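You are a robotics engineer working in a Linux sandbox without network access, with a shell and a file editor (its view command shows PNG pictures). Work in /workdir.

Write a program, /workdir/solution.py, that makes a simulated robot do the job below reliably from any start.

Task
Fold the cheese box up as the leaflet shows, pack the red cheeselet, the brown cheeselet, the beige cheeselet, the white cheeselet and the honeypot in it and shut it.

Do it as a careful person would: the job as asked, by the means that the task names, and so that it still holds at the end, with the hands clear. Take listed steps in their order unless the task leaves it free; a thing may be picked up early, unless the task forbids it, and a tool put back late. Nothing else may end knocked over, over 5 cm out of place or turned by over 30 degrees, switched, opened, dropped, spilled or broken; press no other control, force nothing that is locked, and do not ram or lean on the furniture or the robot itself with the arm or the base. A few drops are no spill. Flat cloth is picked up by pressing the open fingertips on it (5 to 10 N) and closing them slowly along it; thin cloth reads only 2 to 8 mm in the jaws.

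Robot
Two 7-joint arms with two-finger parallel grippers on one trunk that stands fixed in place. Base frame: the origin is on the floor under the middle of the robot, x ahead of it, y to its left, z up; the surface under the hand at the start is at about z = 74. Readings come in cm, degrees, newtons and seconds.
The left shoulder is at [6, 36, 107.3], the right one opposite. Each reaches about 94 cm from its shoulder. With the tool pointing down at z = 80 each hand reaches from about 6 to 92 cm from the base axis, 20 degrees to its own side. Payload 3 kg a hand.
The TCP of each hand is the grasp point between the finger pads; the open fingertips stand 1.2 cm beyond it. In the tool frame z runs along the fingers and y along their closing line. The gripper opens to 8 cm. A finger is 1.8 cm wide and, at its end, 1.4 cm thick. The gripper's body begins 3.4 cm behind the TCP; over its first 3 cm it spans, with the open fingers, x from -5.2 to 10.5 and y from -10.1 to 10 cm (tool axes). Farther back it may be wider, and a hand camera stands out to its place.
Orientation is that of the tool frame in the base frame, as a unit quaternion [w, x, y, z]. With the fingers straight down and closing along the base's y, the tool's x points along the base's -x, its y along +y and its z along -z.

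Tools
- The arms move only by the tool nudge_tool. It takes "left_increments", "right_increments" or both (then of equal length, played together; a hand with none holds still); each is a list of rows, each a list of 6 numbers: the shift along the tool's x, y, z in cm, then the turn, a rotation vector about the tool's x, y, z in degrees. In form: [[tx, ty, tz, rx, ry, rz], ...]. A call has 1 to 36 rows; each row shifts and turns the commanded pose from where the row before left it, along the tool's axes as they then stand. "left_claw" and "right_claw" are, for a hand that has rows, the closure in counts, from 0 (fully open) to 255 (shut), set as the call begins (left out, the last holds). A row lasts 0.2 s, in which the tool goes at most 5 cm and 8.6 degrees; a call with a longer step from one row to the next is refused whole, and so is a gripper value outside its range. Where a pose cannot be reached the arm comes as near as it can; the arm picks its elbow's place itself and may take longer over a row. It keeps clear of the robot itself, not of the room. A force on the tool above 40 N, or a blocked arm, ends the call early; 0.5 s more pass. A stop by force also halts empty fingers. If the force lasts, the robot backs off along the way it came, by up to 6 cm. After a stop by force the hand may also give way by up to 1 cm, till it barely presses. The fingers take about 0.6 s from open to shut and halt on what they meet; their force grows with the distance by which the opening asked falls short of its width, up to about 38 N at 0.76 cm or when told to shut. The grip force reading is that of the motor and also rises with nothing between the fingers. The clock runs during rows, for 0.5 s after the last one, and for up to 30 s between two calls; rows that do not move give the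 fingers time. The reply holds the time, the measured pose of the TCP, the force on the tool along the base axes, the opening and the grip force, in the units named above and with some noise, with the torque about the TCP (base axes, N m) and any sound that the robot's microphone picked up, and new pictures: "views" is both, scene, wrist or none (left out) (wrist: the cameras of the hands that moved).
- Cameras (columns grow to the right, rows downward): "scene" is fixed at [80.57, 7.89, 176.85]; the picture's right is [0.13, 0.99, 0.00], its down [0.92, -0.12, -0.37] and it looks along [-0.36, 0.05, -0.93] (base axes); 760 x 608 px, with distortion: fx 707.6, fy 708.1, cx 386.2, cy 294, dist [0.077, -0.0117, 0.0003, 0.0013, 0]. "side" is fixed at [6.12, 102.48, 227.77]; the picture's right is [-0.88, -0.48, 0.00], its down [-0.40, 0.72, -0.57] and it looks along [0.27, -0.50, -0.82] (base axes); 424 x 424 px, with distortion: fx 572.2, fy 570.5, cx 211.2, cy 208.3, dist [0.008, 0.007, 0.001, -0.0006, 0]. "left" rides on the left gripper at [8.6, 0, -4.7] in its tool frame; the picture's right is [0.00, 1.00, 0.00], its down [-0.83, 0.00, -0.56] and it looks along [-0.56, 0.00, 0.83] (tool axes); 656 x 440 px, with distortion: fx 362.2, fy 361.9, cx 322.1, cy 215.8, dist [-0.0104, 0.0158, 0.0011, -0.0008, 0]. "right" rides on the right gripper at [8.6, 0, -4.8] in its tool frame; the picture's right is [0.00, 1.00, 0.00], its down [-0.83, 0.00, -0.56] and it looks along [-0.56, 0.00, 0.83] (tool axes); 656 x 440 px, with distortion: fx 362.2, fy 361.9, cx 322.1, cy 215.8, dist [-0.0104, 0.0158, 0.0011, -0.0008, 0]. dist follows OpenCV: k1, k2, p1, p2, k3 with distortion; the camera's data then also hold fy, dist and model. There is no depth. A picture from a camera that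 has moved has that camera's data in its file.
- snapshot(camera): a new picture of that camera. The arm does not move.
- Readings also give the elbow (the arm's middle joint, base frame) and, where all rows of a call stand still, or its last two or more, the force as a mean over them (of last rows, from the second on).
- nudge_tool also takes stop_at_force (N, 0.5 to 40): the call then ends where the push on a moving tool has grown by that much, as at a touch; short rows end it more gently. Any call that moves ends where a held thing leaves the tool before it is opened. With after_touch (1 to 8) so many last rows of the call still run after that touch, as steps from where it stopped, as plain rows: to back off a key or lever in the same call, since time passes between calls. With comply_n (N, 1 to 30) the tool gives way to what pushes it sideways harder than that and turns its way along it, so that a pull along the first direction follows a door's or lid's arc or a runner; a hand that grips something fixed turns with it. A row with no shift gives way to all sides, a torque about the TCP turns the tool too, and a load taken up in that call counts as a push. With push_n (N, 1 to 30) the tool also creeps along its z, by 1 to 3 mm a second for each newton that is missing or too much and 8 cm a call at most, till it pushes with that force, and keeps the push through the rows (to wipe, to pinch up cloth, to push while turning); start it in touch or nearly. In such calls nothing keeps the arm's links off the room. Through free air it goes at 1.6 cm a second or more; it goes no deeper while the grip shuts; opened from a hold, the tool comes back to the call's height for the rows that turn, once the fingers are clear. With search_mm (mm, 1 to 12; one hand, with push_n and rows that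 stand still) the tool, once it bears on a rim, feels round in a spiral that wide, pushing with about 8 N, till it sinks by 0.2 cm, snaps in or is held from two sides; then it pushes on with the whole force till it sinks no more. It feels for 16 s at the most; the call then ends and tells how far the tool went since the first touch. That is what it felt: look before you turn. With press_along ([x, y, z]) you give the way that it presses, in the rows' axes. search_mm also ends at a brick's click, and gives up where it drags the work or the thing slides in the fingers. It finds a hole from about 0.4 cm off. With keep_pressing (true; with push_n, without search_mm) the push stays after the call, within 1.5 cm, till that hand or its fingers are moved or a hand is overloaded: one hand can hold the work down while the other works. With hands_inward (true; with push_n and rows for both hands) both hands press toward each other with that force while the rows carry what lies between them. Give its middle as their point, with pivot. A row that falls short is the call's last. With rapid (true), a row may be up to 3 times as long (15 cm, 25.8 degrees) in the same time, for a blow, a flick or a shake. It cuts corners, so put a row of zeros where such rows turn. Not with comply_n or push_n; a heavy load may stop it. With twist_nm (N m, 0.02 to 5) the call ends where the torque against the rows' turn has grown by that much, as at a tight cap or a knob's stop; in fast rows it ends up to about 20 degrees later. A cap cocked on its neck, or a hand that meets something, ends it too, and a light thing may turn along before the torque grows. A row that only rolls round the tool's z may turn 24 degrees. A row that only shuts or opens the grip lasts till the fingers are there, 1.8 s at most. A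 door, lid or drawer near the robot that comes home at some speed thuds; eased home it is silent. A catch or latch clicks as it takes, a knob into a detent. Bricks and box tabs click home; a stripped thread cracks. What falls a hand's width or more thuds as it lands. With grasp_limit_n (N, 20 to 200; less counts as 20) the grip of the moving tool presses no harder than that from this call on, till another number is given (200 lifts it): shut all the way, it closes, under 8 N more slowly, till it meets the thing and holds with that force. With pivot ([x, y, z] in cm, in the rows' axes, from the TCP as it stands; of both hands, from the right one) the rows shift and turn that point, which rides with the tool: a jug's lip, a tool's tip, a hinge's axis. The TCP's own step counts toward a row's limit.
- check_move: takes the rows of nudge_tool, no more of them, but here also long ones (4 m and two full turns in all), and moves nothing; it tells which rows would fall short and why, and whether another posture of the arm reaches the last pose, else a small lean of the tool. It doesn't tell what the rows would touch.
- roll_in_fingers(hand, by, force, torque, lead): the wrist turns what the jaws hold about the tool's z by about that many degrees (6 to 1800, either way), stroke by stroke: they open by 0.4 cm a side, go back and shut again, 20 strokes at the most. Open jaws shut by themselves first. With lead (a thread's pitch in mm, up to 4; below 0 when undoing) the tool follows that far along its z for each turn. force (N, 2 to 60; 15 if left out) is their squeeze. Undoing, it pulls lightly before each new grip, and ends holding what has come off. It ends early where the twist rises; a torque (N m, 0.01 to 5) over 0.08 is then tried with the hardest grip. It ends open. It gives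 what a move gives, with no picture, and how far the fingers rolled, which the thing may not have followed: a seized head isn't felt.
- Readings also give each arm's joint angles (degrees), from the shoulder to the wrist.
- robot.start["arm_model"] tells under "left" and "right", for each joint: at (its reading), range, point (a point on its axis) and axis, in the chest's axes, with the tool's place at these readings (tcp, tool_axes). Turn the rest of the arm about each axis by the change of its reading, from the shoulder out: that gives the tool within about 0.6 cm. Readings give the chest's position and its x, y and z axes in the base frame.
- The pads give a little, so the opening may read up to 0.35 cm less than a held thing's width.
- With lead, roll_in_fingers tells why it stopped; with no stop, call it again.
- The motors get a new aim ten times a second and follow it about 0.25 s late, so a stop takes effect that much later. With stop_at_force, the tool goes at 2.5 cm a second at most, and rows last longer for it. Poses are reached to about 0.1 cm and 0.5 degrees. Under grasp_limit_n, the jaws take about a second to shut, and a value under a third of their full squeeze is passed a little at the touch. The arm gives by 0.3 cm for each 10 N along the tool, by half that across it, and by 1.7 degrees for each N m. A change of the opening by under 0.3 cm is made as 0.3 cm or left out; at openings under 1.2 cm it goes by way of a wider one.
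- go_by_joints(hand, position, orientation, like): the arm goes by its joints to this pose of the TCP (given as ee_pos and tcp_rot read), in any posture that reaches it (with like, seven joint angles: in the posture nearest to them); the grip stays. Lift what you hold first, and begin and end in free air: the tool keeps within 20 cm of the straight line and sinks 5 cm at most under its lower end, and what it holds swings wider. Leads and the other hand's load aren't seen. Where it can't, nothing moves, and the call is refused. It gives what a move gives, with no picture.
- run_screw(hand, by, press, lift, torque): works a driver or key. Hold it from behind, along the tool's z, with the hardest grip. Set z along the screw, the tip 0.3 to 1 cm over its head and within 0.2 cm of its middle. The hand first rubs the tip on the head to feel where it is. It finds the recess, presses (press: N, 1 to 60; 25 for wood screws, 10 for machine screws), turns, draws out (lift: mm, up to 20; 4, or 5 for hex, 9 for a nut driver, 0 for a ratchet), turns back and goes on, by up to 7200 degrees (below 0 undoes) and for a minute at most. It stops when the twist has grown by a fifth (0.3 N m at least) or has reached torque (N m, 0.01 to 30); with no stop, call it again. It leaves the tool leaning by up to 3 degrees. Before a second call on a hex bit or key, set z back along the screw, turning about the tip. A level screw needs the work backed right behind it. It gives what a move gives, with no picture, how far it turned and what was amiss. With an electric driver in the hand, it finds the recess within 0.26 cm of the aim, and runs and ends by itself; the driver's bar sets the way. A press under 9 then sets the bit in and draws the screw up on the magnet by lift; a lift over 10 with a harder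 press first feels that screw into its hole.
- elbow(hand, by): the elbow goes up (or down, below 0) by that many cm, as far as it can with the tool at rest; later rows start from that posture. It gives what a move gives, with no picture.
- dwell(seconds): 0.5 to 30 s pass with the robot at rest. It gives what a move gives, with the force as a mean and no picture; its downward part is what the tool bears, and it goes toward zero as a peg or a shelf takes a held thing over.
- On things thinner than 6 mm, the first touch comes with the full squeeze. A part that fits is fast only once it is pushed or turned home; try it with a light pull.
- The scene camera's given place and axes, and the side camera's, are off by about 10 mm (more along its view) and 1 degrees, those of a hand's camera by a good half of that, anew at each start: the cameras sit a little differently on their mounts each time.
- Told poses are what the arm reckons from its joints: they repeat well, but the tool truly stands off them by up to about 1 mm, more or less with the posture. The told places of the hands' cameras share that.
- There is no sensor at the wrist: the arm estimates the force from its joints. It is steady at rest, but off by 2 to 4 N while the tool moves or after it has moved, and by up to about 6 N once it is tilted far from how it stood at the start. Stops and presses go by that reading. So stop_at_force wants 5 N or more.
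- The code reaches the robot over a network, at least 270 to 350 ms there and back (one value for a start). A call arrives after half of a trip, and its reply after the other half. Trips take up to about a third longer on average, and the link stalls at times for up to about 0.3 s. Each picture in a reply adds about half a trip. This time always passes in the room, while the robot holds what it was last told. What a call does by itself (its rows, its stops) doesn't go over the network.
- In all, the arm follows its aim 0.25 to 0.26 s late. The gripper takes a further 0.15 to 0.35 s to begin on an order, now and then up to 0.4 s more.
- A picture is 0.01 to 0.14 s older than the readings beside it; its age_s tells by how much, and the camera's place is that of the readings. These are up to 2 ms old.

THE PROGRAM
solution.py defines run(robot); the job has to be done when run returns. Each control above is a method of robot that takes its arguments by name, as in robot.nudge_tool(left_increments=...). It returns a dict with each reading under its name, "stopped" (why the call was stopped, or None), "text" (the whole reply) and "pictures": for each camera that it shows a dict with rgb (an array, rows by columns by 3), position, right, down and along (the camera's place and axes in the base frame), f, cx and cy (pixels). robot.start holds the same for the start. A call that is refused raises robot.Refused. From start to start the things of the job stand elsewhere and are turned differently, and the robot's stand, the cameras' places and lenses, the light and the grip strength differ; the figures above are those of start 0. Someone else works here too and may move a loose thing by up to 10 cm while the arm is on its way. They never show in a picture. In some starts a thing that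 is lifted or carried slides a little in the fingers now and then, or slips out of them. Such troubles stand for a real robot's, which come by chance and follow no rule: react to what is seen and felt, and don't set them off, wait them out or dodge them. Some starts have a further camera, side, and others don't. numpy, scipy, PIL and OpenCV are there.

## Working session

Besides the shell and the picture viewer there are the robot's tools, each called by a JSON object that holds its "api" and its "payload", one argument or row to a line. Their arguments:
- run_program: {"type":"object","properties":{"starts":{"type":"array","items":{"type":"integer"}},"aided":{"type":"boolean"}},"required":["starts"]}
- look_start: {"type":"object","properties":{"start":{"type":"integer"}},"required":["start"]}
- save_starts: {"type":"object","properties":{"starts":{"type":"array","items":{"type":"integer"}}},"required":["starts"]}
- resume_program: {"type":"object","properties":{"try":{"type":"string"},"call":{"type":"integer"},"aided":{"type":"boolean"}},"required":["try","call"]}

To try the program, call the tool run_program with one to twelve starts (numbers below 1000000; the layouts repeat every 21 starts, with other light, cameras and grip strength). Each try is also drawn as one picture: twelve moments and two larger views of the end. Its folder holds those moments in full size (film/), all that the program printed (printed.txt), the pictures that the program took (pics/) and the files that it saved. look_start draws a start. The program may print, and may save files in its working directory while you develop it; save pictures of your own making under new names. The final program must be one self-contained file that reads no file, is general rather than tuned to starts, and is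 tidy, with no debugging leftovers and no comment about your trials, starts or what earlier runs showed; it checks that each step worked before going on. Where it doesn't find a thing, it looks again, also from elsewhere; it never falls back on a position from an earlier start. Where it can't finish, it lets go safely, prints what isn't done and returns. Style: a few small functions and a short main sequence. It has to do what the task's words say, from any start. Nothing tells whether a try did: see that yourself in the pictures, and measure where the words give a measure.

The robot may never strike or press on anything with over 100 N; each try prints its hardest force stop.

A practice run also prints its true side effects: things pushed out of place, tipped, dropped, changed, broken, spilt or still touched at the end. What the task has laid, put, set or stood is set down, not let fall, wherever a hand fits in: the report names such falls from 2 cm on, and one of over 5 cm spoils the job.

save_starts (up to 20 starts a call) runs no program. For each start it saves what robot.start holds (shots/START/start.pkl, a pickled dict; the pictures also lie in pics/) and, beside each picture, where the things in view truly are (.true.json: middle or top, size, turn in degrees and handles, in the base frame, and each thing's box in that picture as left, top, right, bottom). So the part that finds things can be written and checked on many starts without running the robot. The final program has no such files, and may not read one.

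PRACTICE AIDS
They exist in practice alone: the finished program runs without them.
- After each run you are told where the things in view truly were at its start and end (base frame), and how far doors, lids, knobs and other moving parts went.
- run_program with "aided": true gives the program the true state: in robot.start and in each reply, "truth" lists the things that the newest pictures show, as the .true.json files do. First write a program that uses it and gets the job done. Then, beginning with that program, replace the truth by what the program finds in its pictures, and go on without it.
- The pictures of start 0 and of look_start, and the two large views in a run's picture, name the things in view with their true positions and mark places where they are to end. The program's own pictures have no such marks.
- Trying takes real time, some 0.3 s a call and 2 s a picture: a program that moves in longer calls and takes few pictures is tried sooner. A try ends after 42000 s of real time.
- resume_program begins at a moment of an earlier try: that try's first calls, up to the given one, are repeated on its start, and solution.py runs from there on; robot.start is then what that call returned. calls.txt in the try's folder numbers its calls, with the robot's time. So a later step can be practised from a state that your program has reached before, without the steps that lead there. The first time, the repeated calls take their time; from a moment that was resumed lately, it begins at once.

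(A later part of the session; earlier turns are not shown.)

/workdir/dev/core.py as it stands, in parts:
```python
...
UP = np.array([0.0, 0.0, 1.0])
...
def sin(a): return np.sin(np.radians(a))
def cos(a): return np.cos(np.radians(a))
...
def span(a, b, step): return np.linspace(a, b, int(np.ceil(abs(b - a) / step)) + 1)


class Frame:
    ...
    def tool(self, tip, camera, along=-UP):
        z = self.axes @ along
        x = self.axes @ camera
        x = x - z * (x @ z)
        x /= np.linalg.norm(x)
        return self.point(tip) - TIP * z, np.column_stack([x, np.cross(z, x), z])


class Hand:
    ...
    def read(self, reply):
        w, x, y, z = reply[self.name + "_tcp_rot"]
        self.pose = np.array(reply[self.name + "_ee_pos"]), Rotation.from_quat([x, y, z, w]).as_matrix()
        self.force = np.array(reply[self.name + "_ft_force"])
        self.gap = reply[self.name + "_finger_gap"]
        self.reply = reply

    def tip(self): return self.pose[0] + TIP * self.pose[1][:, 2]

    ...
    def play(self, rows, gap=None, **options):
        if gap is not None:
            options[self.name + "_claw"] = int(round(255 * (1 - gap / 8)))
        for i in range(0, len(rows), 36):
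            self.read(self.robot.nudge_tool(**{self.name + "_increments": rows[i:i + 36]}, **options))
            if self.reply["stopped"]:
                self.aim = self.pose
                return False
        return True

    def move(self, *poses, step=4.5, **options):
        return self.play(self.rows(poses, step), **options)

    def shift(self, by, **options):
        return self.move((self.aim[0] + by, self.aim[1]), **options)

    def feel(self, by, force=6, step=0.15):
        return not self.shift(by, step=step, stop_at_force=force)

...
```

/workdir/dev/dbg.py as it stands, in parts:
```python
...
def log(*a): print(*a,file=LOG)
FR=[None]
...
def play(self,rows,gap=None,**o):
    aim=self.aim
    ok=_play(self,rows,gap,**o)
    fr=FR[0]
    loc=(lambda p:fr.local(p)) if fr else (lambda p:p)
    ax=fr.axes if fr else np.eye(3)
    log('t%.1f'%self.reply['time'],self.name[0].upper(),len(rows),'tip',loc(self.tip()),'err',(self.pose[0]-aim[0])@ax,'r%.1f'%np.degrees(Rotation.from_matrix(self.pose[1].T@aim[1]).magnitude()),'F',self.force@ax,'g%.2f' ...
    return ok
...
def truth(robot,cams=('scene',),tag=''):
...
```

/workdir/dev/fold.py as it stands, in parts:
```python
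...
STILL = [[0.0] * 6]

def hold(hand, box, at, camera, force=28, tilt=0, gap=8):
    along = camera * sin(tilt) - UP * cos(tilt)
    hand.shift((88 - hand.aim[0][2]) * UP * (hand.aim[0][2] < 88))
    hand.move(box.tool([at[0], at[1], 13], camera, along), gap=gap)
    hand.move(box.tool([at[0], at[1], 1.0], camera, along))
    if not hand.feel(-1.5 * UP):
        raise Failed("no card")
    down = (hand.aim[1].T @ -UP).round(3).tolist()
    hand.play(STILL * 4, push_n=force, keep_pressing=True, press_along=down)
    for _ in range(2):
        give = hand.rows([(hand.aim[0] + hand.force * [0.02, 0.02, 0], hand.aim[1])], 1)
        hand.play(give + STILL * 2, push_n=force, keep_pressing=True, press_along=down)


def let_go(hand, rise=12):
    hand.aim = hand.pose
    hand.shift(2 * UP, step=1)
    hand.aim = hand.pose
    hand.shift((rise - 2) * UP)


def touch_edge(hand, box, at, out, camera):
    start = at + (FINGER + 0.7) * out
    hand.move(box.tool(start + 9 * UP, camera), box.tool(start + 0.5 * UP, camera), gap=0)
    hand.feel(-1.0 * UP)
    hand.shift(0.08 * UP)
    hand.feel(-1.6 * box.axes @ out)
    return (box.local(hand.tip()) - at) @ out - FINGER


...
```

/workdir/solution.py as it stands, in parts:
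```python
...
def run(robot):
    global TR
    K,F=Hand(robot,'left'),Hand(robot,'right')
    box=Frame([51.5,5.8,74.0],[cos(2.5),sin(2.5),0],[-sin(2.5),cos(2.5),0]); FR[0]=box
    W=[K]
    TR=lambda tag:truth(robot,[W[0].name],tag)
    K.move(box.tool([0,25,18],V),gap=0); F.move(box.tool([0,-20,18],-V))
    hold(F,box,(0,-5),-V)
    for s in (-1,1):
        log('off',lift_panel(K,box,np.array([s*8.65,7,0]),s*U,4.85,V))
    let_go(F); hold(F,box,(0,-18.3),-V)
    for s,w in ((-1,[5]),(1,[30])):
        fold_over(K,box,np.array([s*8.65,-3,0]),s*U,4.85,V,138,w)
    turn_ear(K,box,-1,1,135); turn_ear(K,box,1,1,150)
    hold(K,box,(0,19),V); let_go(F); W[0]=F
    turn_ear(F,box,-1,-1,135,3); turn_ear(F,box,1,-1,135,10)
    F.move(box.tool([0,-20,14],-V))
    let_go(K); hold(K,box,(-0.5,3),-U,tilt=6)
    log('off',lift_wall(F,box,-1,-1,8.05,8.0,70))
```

{"api": "run_program", "payload": {
  "starts": [15],
  "aided": true
}}

```text
start 15: the program ran to its end; ended at 248 s after 103 calls; force stops 3, the hardest at 40 N; side effects: pw box is still touched; picture: runs/016_start15/film.png
truly, at the start (base frame, cm): cheese box middle [51.5, 5.8, 74.1], turned 3.0 degrees; red cheeselet middle [44.6, 47.6, 75.2], turned 106.0 degrees; cheese box inside top [51.5, 6.0, 74.3], turned 3.0 degrees; brown cheeselet middle [63.6, 48.2, 75.2], turned 24.0 degrees; beige cheeselet middle [75.3, 31.6, 75.2], turned 150.0 degrees; white cheeselet middle [60.9, -23.9, 75.2], turned -144.0 degrees; honeypot middle [79.2, -22.6, 75.5], turned 165.0 degrees; cheese box wall top middle [52.1, -8.6, 74.1], turned to -0.0 degrees (shut 90.0, open 0.0); cheese box front wall middle [52.0, -5.8, 74.1], turned to -0.0 degrees (shut 90.0, open 0.0); cheese box inner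 wall middle [52.2, -11.3, 74.1], turned to 0.0 degrees (shut 90.0, open 0.0); cheese box left front ear middle [40.9, -6.4, 74.1], turned to -0.0 degrees (shut 90.0, open 0.0); cheese box left lid wing middle [40.4, 28.4, 74.1], turned to 0.0 degrees (shut 90.0, open 0.0); cheese box left side middle [40.4, 5.3, 74.1], turned to 0.0 degrees (shut 90.0, open 0.0); cheese box right front ear middle [63.1, -5.4, 74.1], turned to -0.0 degrees (shut 90.0, open 0.0); cheese box lid middle [50.5, 28.5, 74.1], turned to 0.0 degrees (shut 90.0, open 0.0); cheese box lid flap middle [50.0, 39.1, 74.1], turned to 0.0 degrees (shut 90.0, open 0.0)
truly, at the end (base frame, cm): cheese box middle [50.2, 5.7, 74.1], turned 2.0 degrees; red cheeselet middle [44.6, 47.6, 75.2], turned 106.0 degrees; cheese box inside top [50.2, 5.9, 74.3], turned 2.0 degrees; brown cheeselet middle [63.6, 48.2, 75.2], turned 24.0 degrees; beige cheeselet middle [75.3, 31.6, 75.2], turned 150.0 degrees; white cheeselet middle [60.9, -23.9, 75.2], turned -144.0 degrees; honeypot middle [79.2, -22.6, 75.5], turned 165.0 degrees; cheese box back wall middle [49.7, 17.3, 74.1], turned to 0.0 degrees (shut 90.0, open 0.0); cheese box right side middle [61.3, 6.1, 74.2], turned to 0.1 degrees (shut 90.0, open 0.0); cheese box left side middle [39.1, 5.3, 74.2], turned to 0.3 degrees (shut 90.0, open 0.0); cheese box right back ear middle [60.8, 17.7, 74.2], turned to 0.0 degrees (shut 90.0, open 0.0); cheese box front wall middle [50.6, -5.9, 74.2], turned to 0.0 degrees (shut 90.0, open 0.0); cheese box left back ear middle [38.7, 16.8, 74.2], turned to 0.0 degrees (shut 90.0, open 0.0); cheese box left front ear middle [39.6, -6.5, 74.2], turned to 0.0 degrees (shut 90.0, open 0.0); cheese box wall top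 middle [50.7, -8.7, 74.2], turned to -0.3 degrees (shut 90.0, open 0.0); cheese box inner wall middle [50.9, -11.4, 74.2], turned to 0.3 degrees (shut 90.0, open 0.0)
truly, parts that move: cheese box wall top turns from 90 (shut) to 0 (open) degrees: -0 at the start, -0.4 to -0 on the way, -0.3 at the end; cheese box front wall turns from 90 (shut) to 0 (open) degrees: -0 at the start, -0.1 to 0.1 on the way, 0 at the end; cheese box inner wall turns from 90 (shut) to 0 (open) degrees: 0 at the start, 0 to 0.5 on the way, 0.3 at the end; cheese box left front ear turns from 90 (shut) to 0 (open) degrees: -0 at the start, -0 to -0 on the way, 0 at the end; cheese box left lid wing turns from 90 (shut) to 0 (open) degrees: 0 at the start, 0 to 0.1 on the way, 0.1 at the end; cheese box left side turns from 90 (shut) to 0 (open) degrees: 0 at the start, 0 to 0.3 on the way, 0.3 at the end; cheese box right front ear turns from 90 (shut) to 0 (open) degrees: -0 at the start, -0 to -0 on the way, -0 at the end; cheese box lid turns from 90 (shut) to 0 (open) degrees: 0 at the start, 0 to 0 on the way, 0 at the end
```

```bash
cd /workdir && dev/tr
```

```text
t29.2 L 21 tip [-14.7 6.96 -0.04] err [-2.22 0.02 -3.55] r0.2 F [-0.02 -0.4 -0.3 ] g0.00 oF [ 0.18 -0.51 2.6 ] STOP
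 TRUTH lifted [51.7, 5.8, 74.1] 2.0 0
t32.2 L 2 tip [-15.84 6.91 5.58] err [ 0.06 -0.05 0.02] r0.1 F [ 1.09 -0.35 0. ] g0.00 oF [-0.69 -1.97 2.5 ] 
off -0.024805301144152914
t46.3 L 21 tip [11.51 7.01 3.54] err [-0.04 -0.02 0.01] r0.0 F [ 0.37 -0.72 -0.2 ] g0.00 oF [ 0.18 -0.51 -0.4 ] 
 TRUTH lifted [50.0, 5.7, 74.1] 2.0 0
t49.4 L 2 tip [12.69 7.01 9.08] err [-0.06 -0.02 -0.05] r0.0 F [ 0.7 0.07 -0.4 ] g0.00 oF [ 0.47 -0.62 0.4 ] 
off -1.0096917710345972
t72.3 L 25 tip [-7.44 -3.1 2.74] err [-0.1 -0.1 -0.03] r0.2 F [ 0.14 0.89 -0.1 ] g0.00 oF [-1.52 -2.74 28.6 ] 
 TRUTH over [50.1, 5.7, 74.2] 2.0 0
t82.4 L 2 tip [-12.67 -3.03 9.15] err [-0.09 -0.03 -0.03] r0.2 F [0.61 0.17 1. ] g0.00 oF [-1.96 -3.72 29.5 ] 
 TRUTH rest [50.1, 5.7, 74.2] 2.0 0
t91.7 L 25 tip [ 7.25 -3.04 2.8 ] err [-0.1 -0.04 0.03] r0.2 F [ 0.24 0.99 -0.2 ] g0.00 oF [-1.52 -2.74 28.7 ] 
 TRUTH over [50.1, 5.7, 74.2] 2.0 0
t126.8 L 2 tip [12.49 -3.03 9.19] err [-0.1 -0.03 0.01] r0.2 F [-0.27 -1.69 0. ] g0.00 oF [-1.43 -2.94 28.2 ] 
 TRUTH rest [50.1, 5.7, 74.2] 2.0 0
t135.7 L 24 tip [-5.28 7.01 3.05] err [-0.15 -0.07 0.05] r0.2 F [0.14 0.89 0.8 ] g0.00 oF [-1.51 -2.54 28.6 ] 
 TRUTH ear over [50.1, 5.7, 74.2] 2.0 0
t140.9 L 2 tip [-6.04 12.2 9.03] err [-0.01 -0.11 0.03] r0.2 F [-0.06 -1.3 0.7 ] g0.00 oF [-1.73 -2.93 29. ] 
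 TRUTH ear rest [50.1, 5.7, 74.2] 2.0 0
t149.8 L 26 tip [5.68 6.04 2.99] err [-0.02 -0.02 -0.01] r0.1 F [1.26 1.45 0.1 ] g0.00 oF [-1.41 -2.54 28.3 ] 
 TRUTH ear over [50.1, 5.7, 74.2] 2.0 0
t154.4 L 2 tip [ 5.99 12.23 9.01] err [-0.04 -0.07 0.01] r0.2 F [0.53 0.78 0.5 ] g0.00 oF [-1.63 -2.83 29. ] 
 TRUTH ear rest [50.1, 5.7, 74.2] 2.0 0
t177.3 R 24 tip [-5.1 -7.05 3.07] err [0.04 0.03 0.07] r0.5 F [ 0.01 0.3 -0.1 ] g0.00 oF [-3.78 0.57 27.3 ] 
 TRUTH ear over [50.1, 5.7, 74.2] 2.0 0
t186.3 R 2 tip [ -5.92 -12.2 9.04] err [0.11 0.11 0.04] r0.5 F [ 0.55 -1.13 0.4 ] g0.00 oF [-3.89 0.37 27.9 ] 
 TRUTH ear rest [50.1, 5.7, 74.2] 2.0 0
t195.0 R 24 tip [ 5.18 -6.97 2.92] err [ 0.05 0.11 -0.08] r0.4 F [-0.2 0.11 0.8 ] g0.00 oF [-3.91 -0.23 27.9 ] 
 TRUTH ear over [50.1, 5.7, 74.2] 2.0 0
t210.4 R 2 tip [ 6.17 -12.31 9.03] err [0.15 0. 0.03] r0.4 F [0.31 0.19 0.7 ] g0.00 oF [-2.77 0.72 26.7 ] 
 TRUTH ear rest [50.1, 5.7, 74.2] 2.0 0
t242.2 R 26 tip [ -7.9 -11.86 7.86] err [0.02 0.03 0. ] r0.0 F [-0.78 0.43 0.5 ] g0.00 oF [-3.11 -0.06 27.7 ] 
 TRUTH wall lifted [50.2, 5.7, 74.1] 2.0 0
t247.4 R 2 tip [ -9.88 -15.06 13.72] err [0.04 0.04 0.03] r0.0 F [ 0.39 -0.32 1.4 ] g0.00 oF [-2.31 -0.1 25.7 ] 
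 TRUTH wall rest [50.2, 5.7, 74.1] 2.0 0
off -0.9564295761286603
```

```bash
cd /workdir && dev/lg | sed -n 5,16p | cut -c1-140; cat runs/016_start15/calls.txt | sed -n 10,16p; cat runs/016_start15/printed.txt | head
sed -i "s/('STOP '+self.reply\['stopped'\]\[-38:\] if self.reply\['stopped'\] else '')/('STOP '+self.reply['stopped'][11:75] if self.reply['stopped'] else '')/" dev/dbg.py
```

```text
t12.0 R 3 tip [ 0.01 -5.    1.08] err [0.01 0.   0.08] r0.3 F [-0.98 -1.76  0.3 ] g8.00 oF [-0.3   0.11  0.5 ]   
t14.7 R 11 tip [-0.02 -5.03  0.28] err [-0.02 -0.02  0.78] r0.3 F [ 0.17 -0.71  0.3 ] g8.00 oF [-0.6  -0.07  0.7 ] STOP w's line, as far alo
t16.3 R 4 tip [ 0.1  -4.97  0.26] err [ 0.11  0.06 -0.02] r0.4 F [-6.38 -6.23 27.8 ] g7.99 oF [-0.6  -0.07  0.5 ]   
t17.8 R 3 tip [ 0.1  -4.96  0.26] err [ 0.24  0.18 -0.02] r0.5 F [-3.2  -4.56 28.3 ] g7.99 oF [-0.61 -0.17  0.6 ]   
t19.3 R 3 tip [ 0.1  -4.96  0.26] err [ 0.3   0.27 -0.02] r0.5 F [-2.3 -2.3 27.8] g7.99 oF [-0.61 -0.17  0.6 ]   
t21.9 L 8 tip [-15.59   6.89   0.51] err [-0.01 -0.1   0.01] r0.1 F [-1.01 -0.16 -0.9 ] g0.00 oF [-2.09 -1.91 27.3 ]   
t24.2 L 7 tip [-15.58   6.89  -0.04] err [-0.   -0.1   0.46] r0.1 F [-0.49  0.32 -0.6 ] g0.00 oF [-2.29 -2.1  27.9 ] STOP w's line, as far a
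t25.2 L 1 tip [-15.56   6.95  -0.03] err [ 0.02  0.06 -0.07] r0.0 F [-0.58  0.53 -0.2 ] g0.00 oF [-2.2  -2.31 27.7 ]   
t27.8 L 11 tip [-14.86   6.93  -0.01] err [-0.87  0.04 -0.05] r0.3 F [-0.76  0.83 -0.1 ] g0.00 oF [-2.09 -2.11 27.6 ] STOP w's line, as far 
t29.2 L 21 tip [-14.7    6.96  -0.04] err [-2.22  0.02 -3.55] r0.2 F [-0.02 -0.4  -0.3 ] g0.00 oF [ 0.18 -0.51  2.6 ] STOP commanded pose is
   TRUTH lifted [51.7, 5.8, 74.1] 2.0 0 BW=-0.0 FW=0.0 IW=-0.0 LBE=0.0 LFE=0.0 LS=0.3 RFE=0.0 RS=0.0 WT=-0.0
t30.9 L 2 tip [-15.86   6.96   0.54] err [ 0.04  0.   -0.02] r0.0 F [ 1.6  -0.07  0.6 ] g0.00 oF [-0.34 -0.99  2.4 ]   
10 21.9 s nudge_tool
11 24.2 s nudge_tool
12 25.2 s nudge_tool
13 27.8 s nudge_tool
14 29.2 s nudge_tool
15 29.6 s snapshot
16 30.9 s nudge_tool
```

```bash
cd /workdir && cp dev/exp.py dev/exp_full.py && cat > dev/exp.py <<'E'
def run(robot):
    global TR
    K,F=Hand(robot,'left'),Hand(robot,'right')
    box=Frame([51.5,5.8,74.0],[cos(2.5),sin(2.5),0],[-sin(2.5),cos(2.5),0]); FR[0]=box
    TR=lambda tag:truth(robot,['left'],tag)
    hand=K; width=4.85; preload=0.55
    (p, r), o = hand.aim, box.axes @ -U
    hand.move(*[(p - width * o + (width - preload) * (cos(a) * o + sin(a) * UP), r) for a in span(0, 55, 3)], step=0.3)
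    log(hand.reply['text'])
E
dev/mk
```

```text
(no output)
```

{"api": "resume_program", "payload": {
  "try": "016_start15",
  "call": 13,
  "aided": true
}}

```text
start 15: the program ran to its end; ended at 29 s after 1 calls; force stops 1, the hardest at 40 N; side effects: pw box is still touched; picture: runs/017_start15/film.png
truly, at the start (base frame, cm): cheese box middle [51.5, 5.8, 74.1], turned 3.0 degrees; red cheeselet middle [44.6, 47.6, 75.2], turned 106.0 degrees; cheese box inside top [51.5, 6.0, 74.3], turned 3.0 degrees; brown cheeselet middle [63.6, 48.2, 75.2], turned 24.0 degrees; beige cheeselet middle [75.3, 31.6, 75.2], turned 150.0 degrees; white cheeselet middle [60.9, -23.9, 75.2], turned -144.0 degrees; honeypot middle [79.2, -22.6, 75.5], turned 165.0 degrees; cheese box wall top middle [52.1, -8.6, 74.1], turned to -0.0 degrees (shut 90.0, open 0.0); cheese box front wall middle [52.0, -5.8, 74.1], turned to -0.0 degrees (shut 90.0, open 0.0); cheese box inner wall middle [52.2, -11.3, 74.1], turned to 0.0 degrees (shut 90.0, open 0.0); cheese box left front ear middle [40.9, -6.4, 74.1], turned to -0.0 degrees (shut 90.0, open 0.0); cheese box left lid wing middle [40.4, 28.4, 74.1], turned to 0.0 degrees (shut 90.0, open 0.0); cheese box left side middle [40.4, 5.3, 74.1], turned to 0.0 degrees (shut 90.0, open 0.0); cheese box right front ear middle [63.1, -5.4, 74.1], turned to -0.0 degrees (shut 90.0, open 0.0); cheese box lid middle [50.5, 28.5, 74.1], turned to 0.0 degrees (shut 90.0, open 0.0); cheese box lid flap middle [50.0, 39.1, 74.1], turned to 0.0 degrees (shut 90.0, open 0.0)
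truly, at the end (base frame, cm): cheese box middle [51.7, 5.8, 74.1], turned 2.0 degrees; red cheeselet middle [44.6, 47.6, 75.2], turned 106.0 degrees; cheese box inside top [51.7, 6.0, 74.3], turned 2.0 degrees; brown cheeselet middle [63.6, 48.2, 75.2], turned 24.0 degrees; beige cheeselet middle [75.3, 31.6, 75.2], turned 150.0 degrees; white cheeselet middle [60.9, -23.9, 75.2], turned -144.0 degrees; honeypot middle [79.2, -22.6, 75.5], turned 165.0 degrees; cheese box left back ear middle [40.2, 17.0, 74.2], turned to 0.0 degrees (shut 90.0, open 0.0); cheese box front wall middle [52.1, -5.8, 74.2], turned to 0.0 degrees (shut 90.0, open 0.0); cheese box left side middle [40.6, 5.4, 74.2], turned to 0.3 degrees (shut 90.0, open 0.0); cheese box wall top middle [52.2, -8.6, 74.2], turned to -0.0 degrees (shut 90.0, open 0.0); cheese box inner wall middle [52.3, -11.3, 74.2], turned to -0.0 degrees (shut 90.0, open 0.0); cheese box right side middle [62.8, 6.2, 74.2], turned to 0.0 degrees (shut 90.0, open 0.0); cheese box left front ear middle [41.0, -6.3, 74.2], turned to 0.0 degrees (shut 90.0, open 0.0); cheese box right front ear middle [63.2, -5.5, 74.2], turned to 0.0 degrees (shut 90.0, open 0.0); cheese box back wall middle [51.3, 17.4, 74.1], turned to -0.0 degrees (shut 90.0, open 0.0)
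truly, parts that move: cheese box wall top turns from 90 (shut) to 0 (open) degrees: -0 at the start, -0 to -0 on the way, -0 at the end; cheese box front wall turns from 90 (shut) to 0 (open) degrees: -0 at the start, -0 to -0 on the way, 0 at the end; cheese box inner wall turns from 90 (shut) to 0 (open) degrees: 0 at the start, 0 to 0 on the way, -0 at the end; cheese box left front ear turns from 90 (shut) to 0 (open) degrees: -0 at the start, -0 to -0 on the way, 0 at the end; cheese box left lid wing turns from 90 (shut) to 0 (open) degrees: 0 at the start, 0 to 0 on the way, 0 at the end; cheese box left side turns from 90 (shut) to 0 (open) degrees: 0 at the start, 0 to 0.3 on the way, 0.3 at the end; cheese box right front ear turns from 90 (shut) to 0 (open) degrees: -0 at the start, -0 to -0 on the way, 0 at the end; cheese box lid turns from 90 (shut) to 0 (open) degrees: 0 at the start, 0 to 0 on the way, -0 at the end
```

```bash
cd /workdir && dev/lg | cut -c1-700 | head -30
```

```text
t29.2 L 21 tip [-14.7    6.97  -0.01] err [-2.22  0.01 -3.5 ] r0.2 F [-0.02 -0.4  -0.3 ] g0.00 oF [ 0.18 -0.51  2.6 ] STOP row 3 (right hand): the force on the tool passed its limit at 40  
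time: 29.2
left_ee_pos: [36.52, 12.12, 75.24]
left_tcp_rot: [-0.002, 0.693, 0.721, -0.001]
left_ft_force: [0.0, -0.4, -0.3]
left_moment: [0.05, -0.12, -0.07]
left_finger_gap: 0.0
left_grasp_force: 30.5
left_joint angles: [31.0, 21.6, 3.5, 154.3, -14.9, 4.6, -38.6]
left_elbow: [22.27, 25.61, 133.7]
right_ee_pos: [51.84, 0.83, 75.52]
right_tcp_rot: [-0.001, 0.72, -0.694, -0.001]
right_ft_force: [0.2, -0.5, 2.6]
right_moment: [0.09, 0.1, -0.06]
right_finger_gap: 7.99
right_grasp_force: 0.1
right_joint angles: [34.4, 37.8, 4.0, 116.5, -5.2, 25.6, -49.8]
right_elbow: [27.01, -20.9, 127.2]
left joints allow a turn about the tool's z of: [210.0, -210.0]
chest position: [0.02, -0.01, 107.28]
chest axes: [[1.0, 0.0, 0.0], [0.0, 1.0, 0.0], [0.0, 0.0, 1.0]]
stops so far: 1, the hardest at 40 N
stopped in row 3 (right hand): the force on the tool passed its limit at 40 N (the readings are from after the stop); the commanded pose is now the measured one
```

```bash
cd /workdir && cat > dev/exp.py <<'E'
def run(robot):
    global TR
    K,F=Hand(robot,'left'),Hand(robot,'right')
    box=Frame([51.5,5.8,74.0],[cos(2.5),sin(2.5),0],[-sin(2.5),cos(2.5),0]); FR[0]=box
    TR=lambda tag:truth(robot,['left'],tag)
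    o = box.axes @ -U
    for i in range(6):
        K.shift(-0.11*o)
    (p,r)=K.aim; p=p+0.66*o; width=4.85; preload=0.6
    for a in span(3,54,6):
        K.move((p - width * o + (width - preload) * (cos(a) * o + sin(a) * UP), r),step=0.3)
    TR('')
E
dev/mk
```

```text
(no output)
```

{"api": "resume_program", "payload": {
  "try": "016_start15",
  "call": 13,
  "aided": true
}}

```text
start 15: the program ran to its end; ended at 48 s after 17 calls; force stops 1, the hardest at 40 N; side effects: pw box is still touched; picture: runs/018_start15/film.png
truly, at the start (base frame, cm): cheese box middle [51.5, 5.8, 74.1], turned 3.0 degrees; red cheeselet middle [44.6, 47.6, 75.2], turned 106.0 degrees; cheese box inside top [51.5, 6.0, 74.3], turned 3.0 degrees; brown cheeselet middle [63.6, 48.2, 75.2], turned 24.0 degrees; beige cheeselet middle [75.3, 31.6, 75.2], turned 150.0 degrees; white cheeselet middle [60.9, -23.9, 75.2], turned -144.0 degrees; honeypot middle [79.2, -22.6, 75.5], turned 165.0 degrees; cheese box wall top middle [52.1, -8.6, 74.1], turned to -0.0 degrees (shut 90.0, open 0.0); cheese box front wall middle [52.0, -5.8, 74.1], turned to -0.0 degrees (shut 90.0, open 0.0); cheese box inner wall middle [52.2, -11.3, 74.1], turned to 0.0 degrees (shut 90.0, open 0.0); cheese box left front ear middle [40.9, -6.4, 74.1], turned to -0.0 degrees (shut 90.0, open 0.0); cheese box left lid wing middle [40.4, 28.4, 74.1], turned to 0.0 degrees (shut 90.0, open 0.0); cheese box left side middle [40.4, 5.3, 74.1], turned to 0.0 degrees (shut 90.0, open 0.0); cheese box right front ear middle [63.1, -5.4, 74.1], turned to -0.0 degrees (shut 90.0, open 0.0); cheese box lid middle [50.5, 28.5, 74.1], turned to 0.0 degrees (shut 90.0, open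 0.0); cheese box lid flap middle [50.0, 39.1, 74.1], turned to 0.0 degrees (shut 90.0, open 0.0)
truly, at the end (base frame, cm): cheese box middle [51.9, 5.8, 74.1], turned 1.0 degrees; red cheeselet middle [44.6, 47.6, 75.2], turned 106.0 degrees; cheese box inside top [51.9, 5.9, 74.3], turned 1.0 degrees; brown cheeselet middle [63.6, 48.2, 75.2], turned 24.0 degrees; beige cheeselet middle [75.3, 31.6, 75.2], turned 150.0 degrees; white cheeselet middle [60.9, -23.9, 75.2], turned -144.0 degrees; honeypot middle [79.2, -22.6, 75.5], turned 165.0 degrees; cheese box left back ear middle [40.6, 17.1, 74.5], turned to 0.0 degrees (shut 90.0, open 0.0); cheese box front wall middle [52.1, -5.9, 74.2], turned to 0.0 degrees (shut 90.0, open 0.0); cheese box left side middle [40.8, 5.6, 74.5], turned to 7.3 degrees (shut 90.0, open 0.0); cheese box wall top middle [52.2, -8.7, 74.2], turned to -0.0 degrees (shut 90.0, open 0.0); cheese box right side middle [63.0, 5.9, 74.2], turned to 0.0 degrees (shut 90.0, open 0.0); cheese box inner wall middle [52.2, -11.4, 74.2], turned to -0.0 degrees (shut 90.0, open 0.0); cheese box left front ear middle [41.0, -6.2, 74.5], turned to 0.0 degrees (shut 90.0, open 0.0); cheese box right front ear middle [63.2, -5.8, 74.2], turned to 0.0 degrees (shut 90.0, open 0.0); cheese box back wall middle [51.7, 17.4, 74.2], turned to 0.0 degrees (shut 90.0, open 0.0)
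truly, parts that move: cheese box wall top turns from 90 (shut) to 0 (open) degrees: -0 at the start, -0 to -0 on the way, -0 at the end; cheese box front wall turns from 90 (shut) to 0 (open) degrees: -0 at the start, -0 to -0 on the way, 0 at the end; cheese box inner wall turns from 90 (shut) to 0 (open) degrees: 0 at the start, 0 to 0 on the way, -0 at the end; cheese box left front ear turns from 90 (shut) to 0 (open) degrees: -0 at the start, -0 to -0 on the way, 0 at the end; cheese box left lid wing turns from 90 (shut) to 0 (open) degrees: 0 at the start, 0 to 0 on the way, 0 at the end; cheese box left side turns from 90 (shut) to 0 (open) degrees: 0 at the start, 0 to 25.3 on the way, 7.3 at the end; cheese box right front ear turns from 90 (shut) to 0 (open) degrees: -0 at the start, -0 to -0 on the way, 0 at the end; cheese box lid turns from 90 (shut) to 0 (open) degrees: 0 at the start, 0 to 0 on the way, 0 at the end
```

```bash
cd /workdir && dev/lg | cut -c1-170 | head -30
```

```text
t28.8 L 1 tip [-14.82   6.94  -0.02] err [-0.08 -0.01  0.01] r0.2 F [-2.84 -0.78 -0.7 ] g0.00 oF [-1.89 -2.02 27.5 ]   
t29.9 L 1 tip [-14.8    6.94  -0.02] err [-0.17 -0.01  0.01] r0.2 F [-4.81 -0.09  0.  ] g0.00 oF [-1.79 -1.92 27.4 ]   
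t31.0 L 1 tip [-14.79   6.93  -0.03] err [-0.26 -0.02  0.  ] r0.2 F [-7.35  1.22  0.6 ] g0.00 oF [-1.38 -1.84 27.2 ]   
t32.0 L 1 tip [-14.72   6.97  -0.03] err [-0.3   0.01  0.  ] r0.2 F [-9.22  2.    1.8 ] g0.00 oF [-0.67 -1.67 27.  ]   
t33.1 L 1 tip [-14.61   7.    -0.03] err [-0.3   0.04  0.  ] r0.3 F [-11.18   2.99   2.3 ] g0.00 oF [ 0.2  -2.21 27.2 ]   
t34.1 L 1 tip [-14.54   7.06  -0.03] err [-0.34  0.1   0.  ] r0.3 F [-11.5   2.6   2.5] g0.00 oF [ 1.01 -2.15 26.7 ]   
t35.2 L 1 tip [-14.51   7.05   0.09] err [-0.25  0.09 -0.1 ] r0.4 F [-9.93  1.93 -0.9 ] g0.00 oF [ 1.52 -1.97 26.3 ]   
t36.4 L 2 tip [-14.45   7.05   0.5 ] err [-0.23  0.09 -0.11] r0.4 F [-8.6   2.58 -1.6 ] g0.00 oF [ 1.11 -2.05 27.  ]   
t37.7 L 2 tip [-14.4    7.06   0.93] err [-0.27  0.1  -0.09] r0.4 F [-7.33  1.82 -3.2 ] g0.00 oF [ 1.31 -2.06 26.7 ]   
t39.0 L 2 tip [-14.32   7.08   1.28] err [-0.31  0.12 -0.14] r0.6 F [-8.26  1.16 -3.8 ] g0.00 oF [ 1.62 -1.87 26.5 ]   
t40.2 L 2 tip [-14.18   7.06   1.67] err [-0.33  0.1  -0.14] r0.6 F [-8.36  1.17 -3.2 ] g0.00 oF [ 1.52 -1.97 27.  ]   
t41.5 L 2 tip [-13.99   7.07   2.06] err [-0.34  0.11 -0.12] r0.6 F [-9.33  1.91 -1.3 ] g0.00 oF [ 2.12 -1.89 26.3 ]   
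t42.9 L 2 tip [-13.79   7.06   2.28] err [-0.38  0.1  -0.25] r0.6 F [ 0.33  0.69 -0.4 ] g0.00 oF [-0.23 -0.69  1.7 ] STOP row 2 (right hand): the force on the tool passed
t44.5 L 3 tip [-13.11   6.95   2.87] err [ 0.02 -0.01  0.02] r0.2 F [ 1.1  -0.05  0.5 ] g0.00 oF [-0.72 -0.47  1.8 ]   
t45.7 L 2 tip [-12.85   6.94   3.1 ] err [-0.02 -0.02 -0.04] r0.3 F [ 1.98 -0.49  0.  ] g0.00 oF [-0.49  0.22  1.5 ]   
t47.0 L 2 tip [-12.57   6.98   3.41] err [-0.07  0.02  0.  ] r0.2 F [1.5  0.03 0.4 ] g0.00 oF [-0.71 -0.17  1.6 ]   
   TRUTH  [51.9, 5.8, 74.1] 1.0 0 BW=0.0 FW=0.0 IW=-0.0 LBE=0.0 LFE=0.0 LS=7.3 RFE=0.0 RS=0.0 WT=-0.0
```

```bash
cd /workdir && grep -n "commanded pose is" -B2 runs/016_start15/log.txt | cut -c1-150; cat runs/018_start15/printed.txt | head -5
```

```text
12-t25.2 L 1 tip [-15.56   6.95  -0.03] err [ 0.02  0.06 -0.07] r0.0 F [-0.58  0.53 -0.2 ] g0.00 oF [-2.2  -2.31 27.7 ]   
13-t27.8 L 11 tip [-14.86   6.93  -0.01] err [-0.87  0.04 -0.05] r0.3 F [-0.76  0.83 -0.1 ] g0.00 oF [-2.09 -2.11 27.6 ] STOP w's line, as far along a
14:t29.2 L 21 tip [-14.7    6.96  -0.04] err [-2.22  0.02 -3.55] r0.2 F [-0.02 -0.4  -0.3 ] g0.00 oF [ 0.18 -0.51  2.6 ] STOP commanded pose is now th
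--
30-t54.5 R 1 tip [ 0.12 -5.04  9.34] err [-0.03 -0.02 -3.41] r0.0 F [-0.46  0.82  0.1 ] g8.00 oF [1.62 0.43 0.1 ]   
31-t56.0 R 3 tip [ -0.06 -18.32   9.64] err [-0.06 -0.02 -3.36] r0.2 F [-0.25  1.21  0.7 ] g8.00 oF [0.91 0.16 0.1 ]   
32:t57.6 R 3 tip [  0.04 -18.31   0.29] err [ 0.04 -0.01 -0.71] r0.2 F [-1.25 -1.15  0.9 ] g7.99 oF [-0.53 -0.68  0.7 ] STOP commanded pose is now the
--
81-   TRUTH ear rest [50.1, 5.7, 74.2] 2.0 0 BW=-0.0 FW=-0.0 IW=0.4 LLW=0.1 L=0.0 RBE=0.0 RFE=-0.0 RLW=0.1 WT=-0.4
82-t212.4 R 3 tip [  0.2  -19.97  14.  ] err [0.2  0.03 0.  ] r0.3 F [1.6  0.03 0.4 ] g0.00 oF [-3.04  1.43 26.9 ]   
83:t213.6 L 3 tip [-0.03 18.98  0.24] err [-0.01  0.03 -1.97] r0.1 F [-0.48 -1.78  0.9 ] g8.00 oF [-0.33 -0.69  0.3 ] STOP commanded pose is now the m
```

```bash
cd /workdir && sed -n '27,36p;82,92p' runs/016_start15/log.txt | cut -c1-150
```

```text
off -1.0096917710345972
t50.8 R 3 tip [ 0.15 -5.03  2.29] err [ 0.06 -0.06  0.03] r0.2 F [ 0.6   0.07 -0.7 ] g8.00 oF [0.9  0.06 0.  ]   
t53.1 R 3 tip [ 0.11 -5.01  8.95] err [-0.04  0.01 -3.34] r0.0 F [ 0.27 -0.61 -1.2 ] g8.00 oF [ 1.6  -0.07  0.3 ]   ['right hand out of reach, approac
t54.5 R 1 tip [ 0.12 -5.04  9.34] err [-0.03 -0.02 -3.41] r0.0 F [-0.46  0.82  0.1 ] g8.00 oF [1.62 0.43 0.1 ]   
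t56.0 R 3 tip [ -0.06 -18.32   9.64] err [-0.06 -0.02 -3.36] r0.2 F [-0.25  1.21  0.7 ] g8.00 oF [0.91 0.16 0.1 ]   
t57.6 R 3 tip [  0.04 -18.31   0.29] err [ 0.04 -0.01 -0.71] r0.2 F [-1.25 -1.15  0.9 ] g7.99 oF [-0.53 -0.68  0.7 ] STOP commanded pose is now the me
t59.1 R 11 tip [  0.06 -18.3    0.29] err [0.02 0.01 1.5 ] r0.2 F [-0.54 -0.88  0.2 ] g8.00 oF [-0.8   0.03  1.2 ] STOP w's line, as far along as the 
t60.8 R 4 tip [  0.09 -18.3    0.25] err [ 0.03 -0.   -0.04] r0.2 F [-6.1  -6.64 27.6 ] g7.96 oF [-0.9  -0.06  1.2 ]   
t62.2 R 3 tip [  0.09 -18.3    0.25] err [ 0.15  0.13 -0.04] r0.2 F [-3.5  -2.15 26.5 ] g7.96 oF [-0.9   0.04  1.1 ]   
t63.7 R 3 tip [  0.09 -18.3    0.25] err [ 0.22  0.17 -0.04] r0.2 F [-0.9  -2.36 25.9 ] g7.96 oF [-1.1   0.05  1.1 ]   
t212.4 R 3 tip [  0.2  -19.97  14.  ] err [0.2  0.03 0.  ] r0.3 F [1.6  0.03 0.4 ] g0.00 oF [-3.04  1.43 26.9 ]   
t213.6 L 3 tip [-0.03 18.98  0.24] err [-0.01  0.03 -1.97] r0.1 F [-0.48 -1.78  0.9 ] g8.00 oF [-0.33 -0.69  0.3 ] STOP commanded pose is now the meas
t215.1 L 3 tip [-0.01 18.95 10.17] err [ 0.02 -0.03 -0.07] r0.1 F [ 1.41  0.24 -0.3 ] g8.00 oF [-0.08  0.5   0.9 ]   
t216.3 L 1 tip [-0.01 19.   12.63] err [ 0.02  0.02 -0.12] r0.0 F [-0.64 -0.87 -0.9 ] g8.00 oF [-0.83 -0.66  0.4 ]   
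t220.1 L 11 tip [-0.51  3.02 13.02] err [-0.01  0.02  0.02] r0.3 F [0.02 0.4  0.7 ] g8.00 oF [-0.69  0.13  0.4 ]   
t221.6 L 3 tip [-0.56  3.01  0.98] err [-0.05  0.01 -0.02] r0.4 F [-0.78  0.43  1.2 ] g8.00 oF [-0.25  1.21  0.6 ]   
t223.8 L 11 tip [-0.49  3.04  0.34] err [0.01 0.04 0.84] r0.3 F [-0.87  0.74 -0.1 ] g8.00 oF [-0.13  1.71  0.6 ] STOP w's line, as far along as the to
t225.4 L 4 tip [-0.43  3.01  0.29] err [ 0.05 -0.03 -0.05] r0.6 F [-10.17   3.25  28.3 ] g7.99 oF [-0.23  1.71  0.7 ]   
t226.9 L 3 tip [-0.43  3.    0.26] err [ 0.25 -0.11 -0.08] r0.8 F [-4.98  2.92 26.7 ] g7.99 oF [-0.13  1.71  0.6 ]   
t228.4 L 3 tip [-0.42  3.    0.25] err [ 0.35 -0.17 -0.09] r0.9 F [-3.89  0.27 28.1 ] g7.99 oF [-0.23  1.71  0.6 ]   
t230.2 R 5 tip [-10.18 -17.08   0.61] err [-0.04  0.07  0.11] r0.5 F [-0.28  0.41  1.1 ] g0.00 oF [-4.31 -0.21 28.5 ]   
```

```bash
cd /workdir && grep -o "\['right hand out.*" runs/016_start15/log.txt | head -2
python3 - <<'E'
s=open('dev/core.py').read()
s=s.replace('''            if self.reply["stopped"]:''','''            if self.reply["stopped"] or "out of reach" in self.reply["text"]:''')
open('dev/core.py','w').write(s)
s=open('dev/fold.py').read()
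s=s.replace('force=28','force=20').replace('hand.shift(0.08 * UP)','hand.shift(0.15 * UP)')
open('dev/fold.py','w').write(s)
s=open('dev/exp_full.py').read()
s=s.replace('hold(F,box,(0,-5),-V)','hold(F,box,(0,-6.8),-V)').replace('s*8.65,7,0','s*8.65,7.5,0').replace("    let_go(F); hold(F,box,(0,-18.3),-V)","    K.move(box.tool([0,14,12],V)); let_go(F); hold(F,box,(0,-18.3),-V)")
open('dev/exp.py','w').write(s)
E
dev/mk
```

```text
['right hand out of reach, approached as far as the arm can: row 3 (row 3: the arm would meet the other arm; short by 3.3 cm and 0.0 degrees)']
```

{"api": "run_program", "payload": {
  "starts": [15],
  "aided": true
}}

```text
start 15: the program ran to its end; ended at 249 s after 104 calls; force stops 1, the hardest at 40 N; side effects: pw box is still touched; picture: runs/019_start15/film.png
truly, at the start (base frame, cm): cheese box middle [51.5, 5.8, 74.1], turned 3.0 degrees; red cheeselet middle [44.6, 47.6, 75.2], turned 106.0 degrees; cheese box inside top [51.5, 6.0, 74.3], turned 3.0 degrees; brown cheeselet middle [63.6, 48.2, 75.2], turned 24.0 degrees; beige cheeselet middle [75.3, 31.6, 75.2], turned 150.0 degrees; white cheeselet middle [60.9, -23.9, 75.2], turned -144.0 degrees; honeypot middle [79.2, -22.6, 75.5], turned 165.0 degrees; cheese box wall top middle [52.1, -8.6, 74.1], turned to -0.0 degrees (shut 90.0, open 0.0); cheese box front wall middle [52.0, -5.8, 74.1], turned to -0.0 degrees (shut 90.0, open 0.0); cheese box inner wall middle [52.2, -11.3, 74.1], turned to 0.0 degrees (shut 90.0, open 0.0); cheese box left front ear middle [40.9, -6.4, 74.1], turned to -0.0 degrees (shut 90.0, open 0.0); cheese box left lid wing middle [40.4, 28.4, 74.1], turned to 0.0 degrees (shut 90.0, open 0.0); cheese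 box left side middle [40.4, 5.3, 74.1], turned to 0.0 degrees (shut 90.0, open 0.0); cheese box right front ear middle [63.1, -5.4, 74.1], turned to -0.0 degrees (shut 90.0, open 0.0); cheese box lid middle [50.5, 28.5, 74.1], turned to 0.0 degrees (shut 90.0, open 0.0); cheese box lid flap middle [50.0, 39.1, 74.1], turned to 0.0 degrees (shut 90.0, open 0.0)
truly, at the end (base frame, cm): cheese box middle [50.1, 5.6, 74.1], turned 3.0 degrees; red cheeselet middle [44.6, 47.6, 75.2], turned 106.0 degrees; cheese box inside top [50.1, 5.7, 74.3], turned 3.0 degrees; brown cheeselet middle [63.6, 48.2, 75.2], turned 24.0 degrees; beige cheeselet middle [75.3, 31.6, 75.2], turned 150.0 degrees; white cheeselet middle [60.9, -23.9, 75.2], turned -144.0 degrees; honeypot middle [79.2, -22.6, 75.5], turned 165.0 degrees; cheese box back wall middle [49.6, 17.2, 74.1], turned to 0.0 degrees (shut 90.0, open 0.0); cheese box right side middle [61.2, 6.1, 74.1], turned to 0.0 degrees (shut 90.0, open 0.0); cheese box left side middle [39.0, 5.1, 74.3], turned to 2.6 degrees (shut 90.0, open 0.0); cheese box right back ear middle [60.7, 17.6, 74.2], turned to 0.0 degrees (shut 90.0, open 0.0); cheese box front wall middle [50.7, -6.0, 74.2], turned to 0.0 degrees (shut 90.0, open 0.0); cheese box left back ear middle [38.5, 16.6, 74.3], turned to 0.0 degrees (shut 90.0, open 0.0); cheese box left front ear middle [39.6, -6.7, 74.3], turned to 0.0 degrees (shut 90.0, open 0.0); cheese box wall top middle [50.8, -8.8, 74.2], turned to -0.0 degrees (shut 90.0, open 0.0); cheese box inner wall middle [50.9, -11.6, 74.1], turned to 0.0 degrees (shut 90.0, open 0.0)
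truly, parts that move: cheese box wall top turns from 90 (shut) to 0 (open) degrees: -0 at the start, -0 to -0 on the way, -0 at the end; cheese box front wall turns from 90 (shut) to 0 (open) degrees: -0 at the start, -0 to 0.3 on the way, 0 at the end; cheese box inner wall turns from 90 (shut) to 0 (open) degrees: 0 at the start, 0 to 0 on the way, 0 at the end; cheese box left front ear turns from 90 (shut) to 0 (open) degrees: -0 at the start, -0 to -0 on the way, 0 at the end; cheese box left lid wing turns from 90 (shut) to 0 (open) degrees: 0 at the start, 0 to 0.1 on the way, 0.1 at the end; cheese box left side turns from 90 (shut) to 0 (open) degrees: 0 at the start, 0 to 2.8 on the way, 2.6 at the end; cheese box right front ear turns from 90 (shut) to 0 (open) degrees: -0 at the start, -0 to 0.3 on the way, 0.3 at the end; cheese box lid turns from 90 (shut) to 0 (open) degrees: 0 at the start, 0 to 0 on the way, 0 at the end
```

```bash
cd /workdir && dev/tr; dev/lg | grep -E "reach|limit at" | cut -c1-300
```

```text
t29.5 L 21 tip [-14.07 7.52 1.99] err [-1.56 0.06 -1.67] r0.4 F [ 0.47 -0.62 0.9 ] g0.00 oF [-0.67 0.63 0.5 ] STOP
 TRUTH lifted [51.7, 5.8, 74.1] 2.0 0 LS=2.8
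t32.6 L 2 tip [-15.27 7.61 7.57] err [ 0. 0.08 -0.02] r0.0 F [ 0.46 -1.02 -0.1 ] g0.00 oF [-0.01 -0.3 -0.7 ] 
off 0.007116816825429417
t47.0 L 21 tip [11.55 7.53 3.57] err [-0.11 0.07 -0.03] r0.0 F [ 0.19 -0.31 -0.5 ] g0.00 oF [ 0.03 0.7 -0.2 ] 
 TRUTH lifted [50.1, 5.6, 74.2] 3.0 0 LS=2.8
t50.0 L 2 tip [12.71 7.54 9.15] err [-0.16 0.08 -0.05] r0.1 F [-0.3 0.11 -0.6 ] g0.00 oF [ 0.49 -0.32 -0.3 ] 
off -0.8879897858575552
t74.0 L 25 tip [-7.45 -2.94 2.59] err [-0.11 0.06 -0.18] r0.3 F [-0.27 0.61 1.5 ] g0.00 oF [-0.96 -1.46 18.4 ] 
 TRUTH over [50.1, 5.6, 74.2] 3.0 0 LS=2.6
t84.1 L 2 tip [-12.72 -2.89 8.98] err [-0.14 0.11 -0.2 ] r0.2 F [-0.13 -0.79 0.6 ] g0.00 oF [-0.57 -1.68 17.5 ] 
 TRUTH rest [50.1, 5.6, 74.2] 3.0 0 LS=2.6
t93.4 L 25 tip [ 7.3 -2.91 2.71] err [-0.05 0.09 -0.06] r0.3 F [ 0.18 -0.41 0.1 ] g0.00 oF [-1.16 -1.35 18.8 ] 
 TRUTH over [50.1, 5.6, 74.2] 3.0 0 LS=2.6
t128.7 L 2 tip [12.42 -2.86 9.14] err [-0.17 0.14 -0.04] r0.3 F [-0.01 -0.2 1.1 ] g0.00 oF [-0.89 -1.96 18.9 ] 
 TRUTH rest [50.1, 5.6, 74.2] 3.0 0 LS=2.6
t137.5 L 24 tip [-5.24 7.23 2.88] err [-0.11 0.15 -0.12] r0.2 F [-0.1 -0.1 -0.7] g0.00 oF [-1.05 -1.16 19.3 ] 
 TRUTH ear over [50.1, 5.6, 74.2] 3.0 0 LS=2.6
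t142.0 L 2 tip [-6.18 12.49 8.93] err [-0.15 0.19 -0.07] r0.3 F [ 1.79 -0.38 -1.5 ] g0.00 oF [-1. -2.16 20.5 ] 
 TRUTH ear rest [50.1, 5.6, 74.2] 3.0 0
t150.9 L 26 tip [5.57 6.21 2.91] err [-0.13 0.14 -0.09] r0.2 F [ 1.08 -0.55 0.7 ] g0.00 oF [-1.16 -1.25 19.4 ] 
 TRUTH ear over [50.1, 5.6, 74.2] 3.0 0
t155.5 L 2 tip [ 5.88 12.44 8.89] err [-0.15 0.13 -0.11] r0.2 F [ 0.6 0.07 -0.1 ] g0.00 oF [-0.45 -1.08 18.4 ] 
 TRUTH ear rest [50.1, 5.6, 74.2] 3.0 0
t178.7 R 24 tip [-5.09 -7.06 2.93] err [ 0.04 0.01 -0.07] r0.5 F [-0.5 0.12 -0.4 ] g0.00 oF [-3.2 2.34 20.2 ] 
 TRUTH ear over [50.1, 5.6, 74.2] 3.0 0 LS=2.6
t187.0 R 2 tip [ -5.93 -12.31 8.93] err [ 0.1 -0.01 -0.07] r0.5 F [-0.89 0.24 -0.7 ] g0.00 oF [-3.06 3.24 20.3 ] 
 TRUTH ear rest [50.1, 5.6, 74.2] 3.0 0
t195.6 R 24 tip [ 5.18 -7.01 2.93] err [ 0.04 0.06 -0.07] r0.5 F [-0.72 -0.47 0.8 ] g0.00 oF [-0.44 1.32 19.5 ] 
 TRUTH ear over [50.1, 5.6, 74.2] 3.0 0
t210.8 R 2 tip [ 6.14 -12.18 8.94] err [ 0.11 0.12 -0.06] r0.5 F [-0.28 0.51 0.2 ] g0.00 oF [-0.31 2.02 19. ] 
 TRUTH ear rest [50.1, 5.6, 74.2] 3.0 0
t242.8 R 26 tip [ -7.95 -11.95 7.88] err [ 0.03 -0.05 -0.04] r0.0 F [ 0.48 -0.42 0.6 ] g0.00 oF [-0.08 0.5 20.3 ] 
 TRUTH wall lifted [50.1, 5.6, 74.1] 3.0 0 LS=2.6
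t248.0 R 2 tip [-10. -15.15 13.74] err [-0.02 -0.05 -0.01] r0.1 F [ 0.73 0.67 -0.3 ] g0.00 oF [ 0.38 1.89 19.7 ] 
 TRUTH wall rest [50.1, 5.6, 74.1] 3.0 0 LS=2.6
off -0.9987337713637965
t29.5 L 21 tip [-14.07   7.52   1.99] err [-1.56  0.06 -1.67] r0.4 F [ 0.47 -0.62  0.9 ] g0.00 oF [-0.67  0.63  0.5 ] STOP row 14 (right hand): the force on the tool passed its limit at 4  
```

```bash
cd /workdir && cp dev/exp.py dev/exp_full.py && cat > dev/exp.py <<'E'
def lift_test(hand, box, hinge, out, width, name, preload, face, top=14):
    camera={'y':V,'x':-U,'pad':V}[face]
    tilt=2.6 if face=='pad' else 0
    along=-UP*cos(tilt)-out*sin(tilt)
    off={'y':1.38,'x':0.9,'pad':-4.0}[face]
    pose=lambda reach,h: box.tool(hinge+(reach+off)*out+h*UP,camera,along)
    hand.move(pose(width+0.8,2),gap=8 if face=='pad' else 0); hand.move(pose(width+0.8,0.8))
    hand.feel(-1.2*UP,6)
    z0=hand.tip()[2]
    o=box.axes@out
    hand.shift(0.1*UP)
    hit=hand.feel(-1.8*o,6)
    p,r=hand.aim
    p=p+(z0-hand.tip()[2])*UP
    at=lambda a:(p-width*o+(width-preload)*(cos(a)*o+sin(a)*UP),r)
    hand.move(at(0),step=0.3); z1=hand.tip()[2]-z0; f0=hand.force@o
    ok=hand.move(at(top/2),at(top))
    res=[]
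    for i in range(3):
        if i: hand.robot.dwell(seconds=2.5)
        T=truth(hand.robot,[hand.name])
        a=T.get('cheese box '+name,{}).get('now',0)
        res.append(hand.tip()[2]-z0-width*sin(a))
    log('RES',name,face,'pre',preload,'hit',hit,ok,'z1 %.2f f0 %.1f f1'%(z1,f0),hand.force@box.axes,'a',a,'slip',np.array(res))
    hand.move(at(top/2),at(2)); hand.shift(0.9*o); hand.shift(1.5*UP)

def run(robot):
    K,F=Hand(robot,'left'),Hand(robot,'right')
    box=Frame([51.5,5.8,74.0],[cos(2.5),sin(2.5),0],[-sin(2.5),cos(2.5),0]); FR[0]=box
    K.move(box.tool([0,25,18],V),gap=0); F.move(box.tool([0,-20,18],-V))
    hold(F,box,(0,-6.8),-V)
    for s,name,tests in ((-1,'left side',((0.35,'y'),(0.6,'y'),(0.85,'y'),(0.35,'pad'),(0.6,'pad'))),(1,'right side',((0.35,'y'),(0.6,'y'),(0.6,'pad')))):
        K.move(box.tool([s*16,8,10],V))
        for pre,face in tests:
            lift_test(K,box,np.array([s*8.65,8,0]),s*U,4.85,name,pre,face)
            F.read(K.reply)
            if F.force[2]<10:
                F.aim=F.pose; F.play(STILL*4,push_n=20,keep_pressing=True)
        K.shift(10*UP)
E
dev/mk
```

```text
(no output)
```

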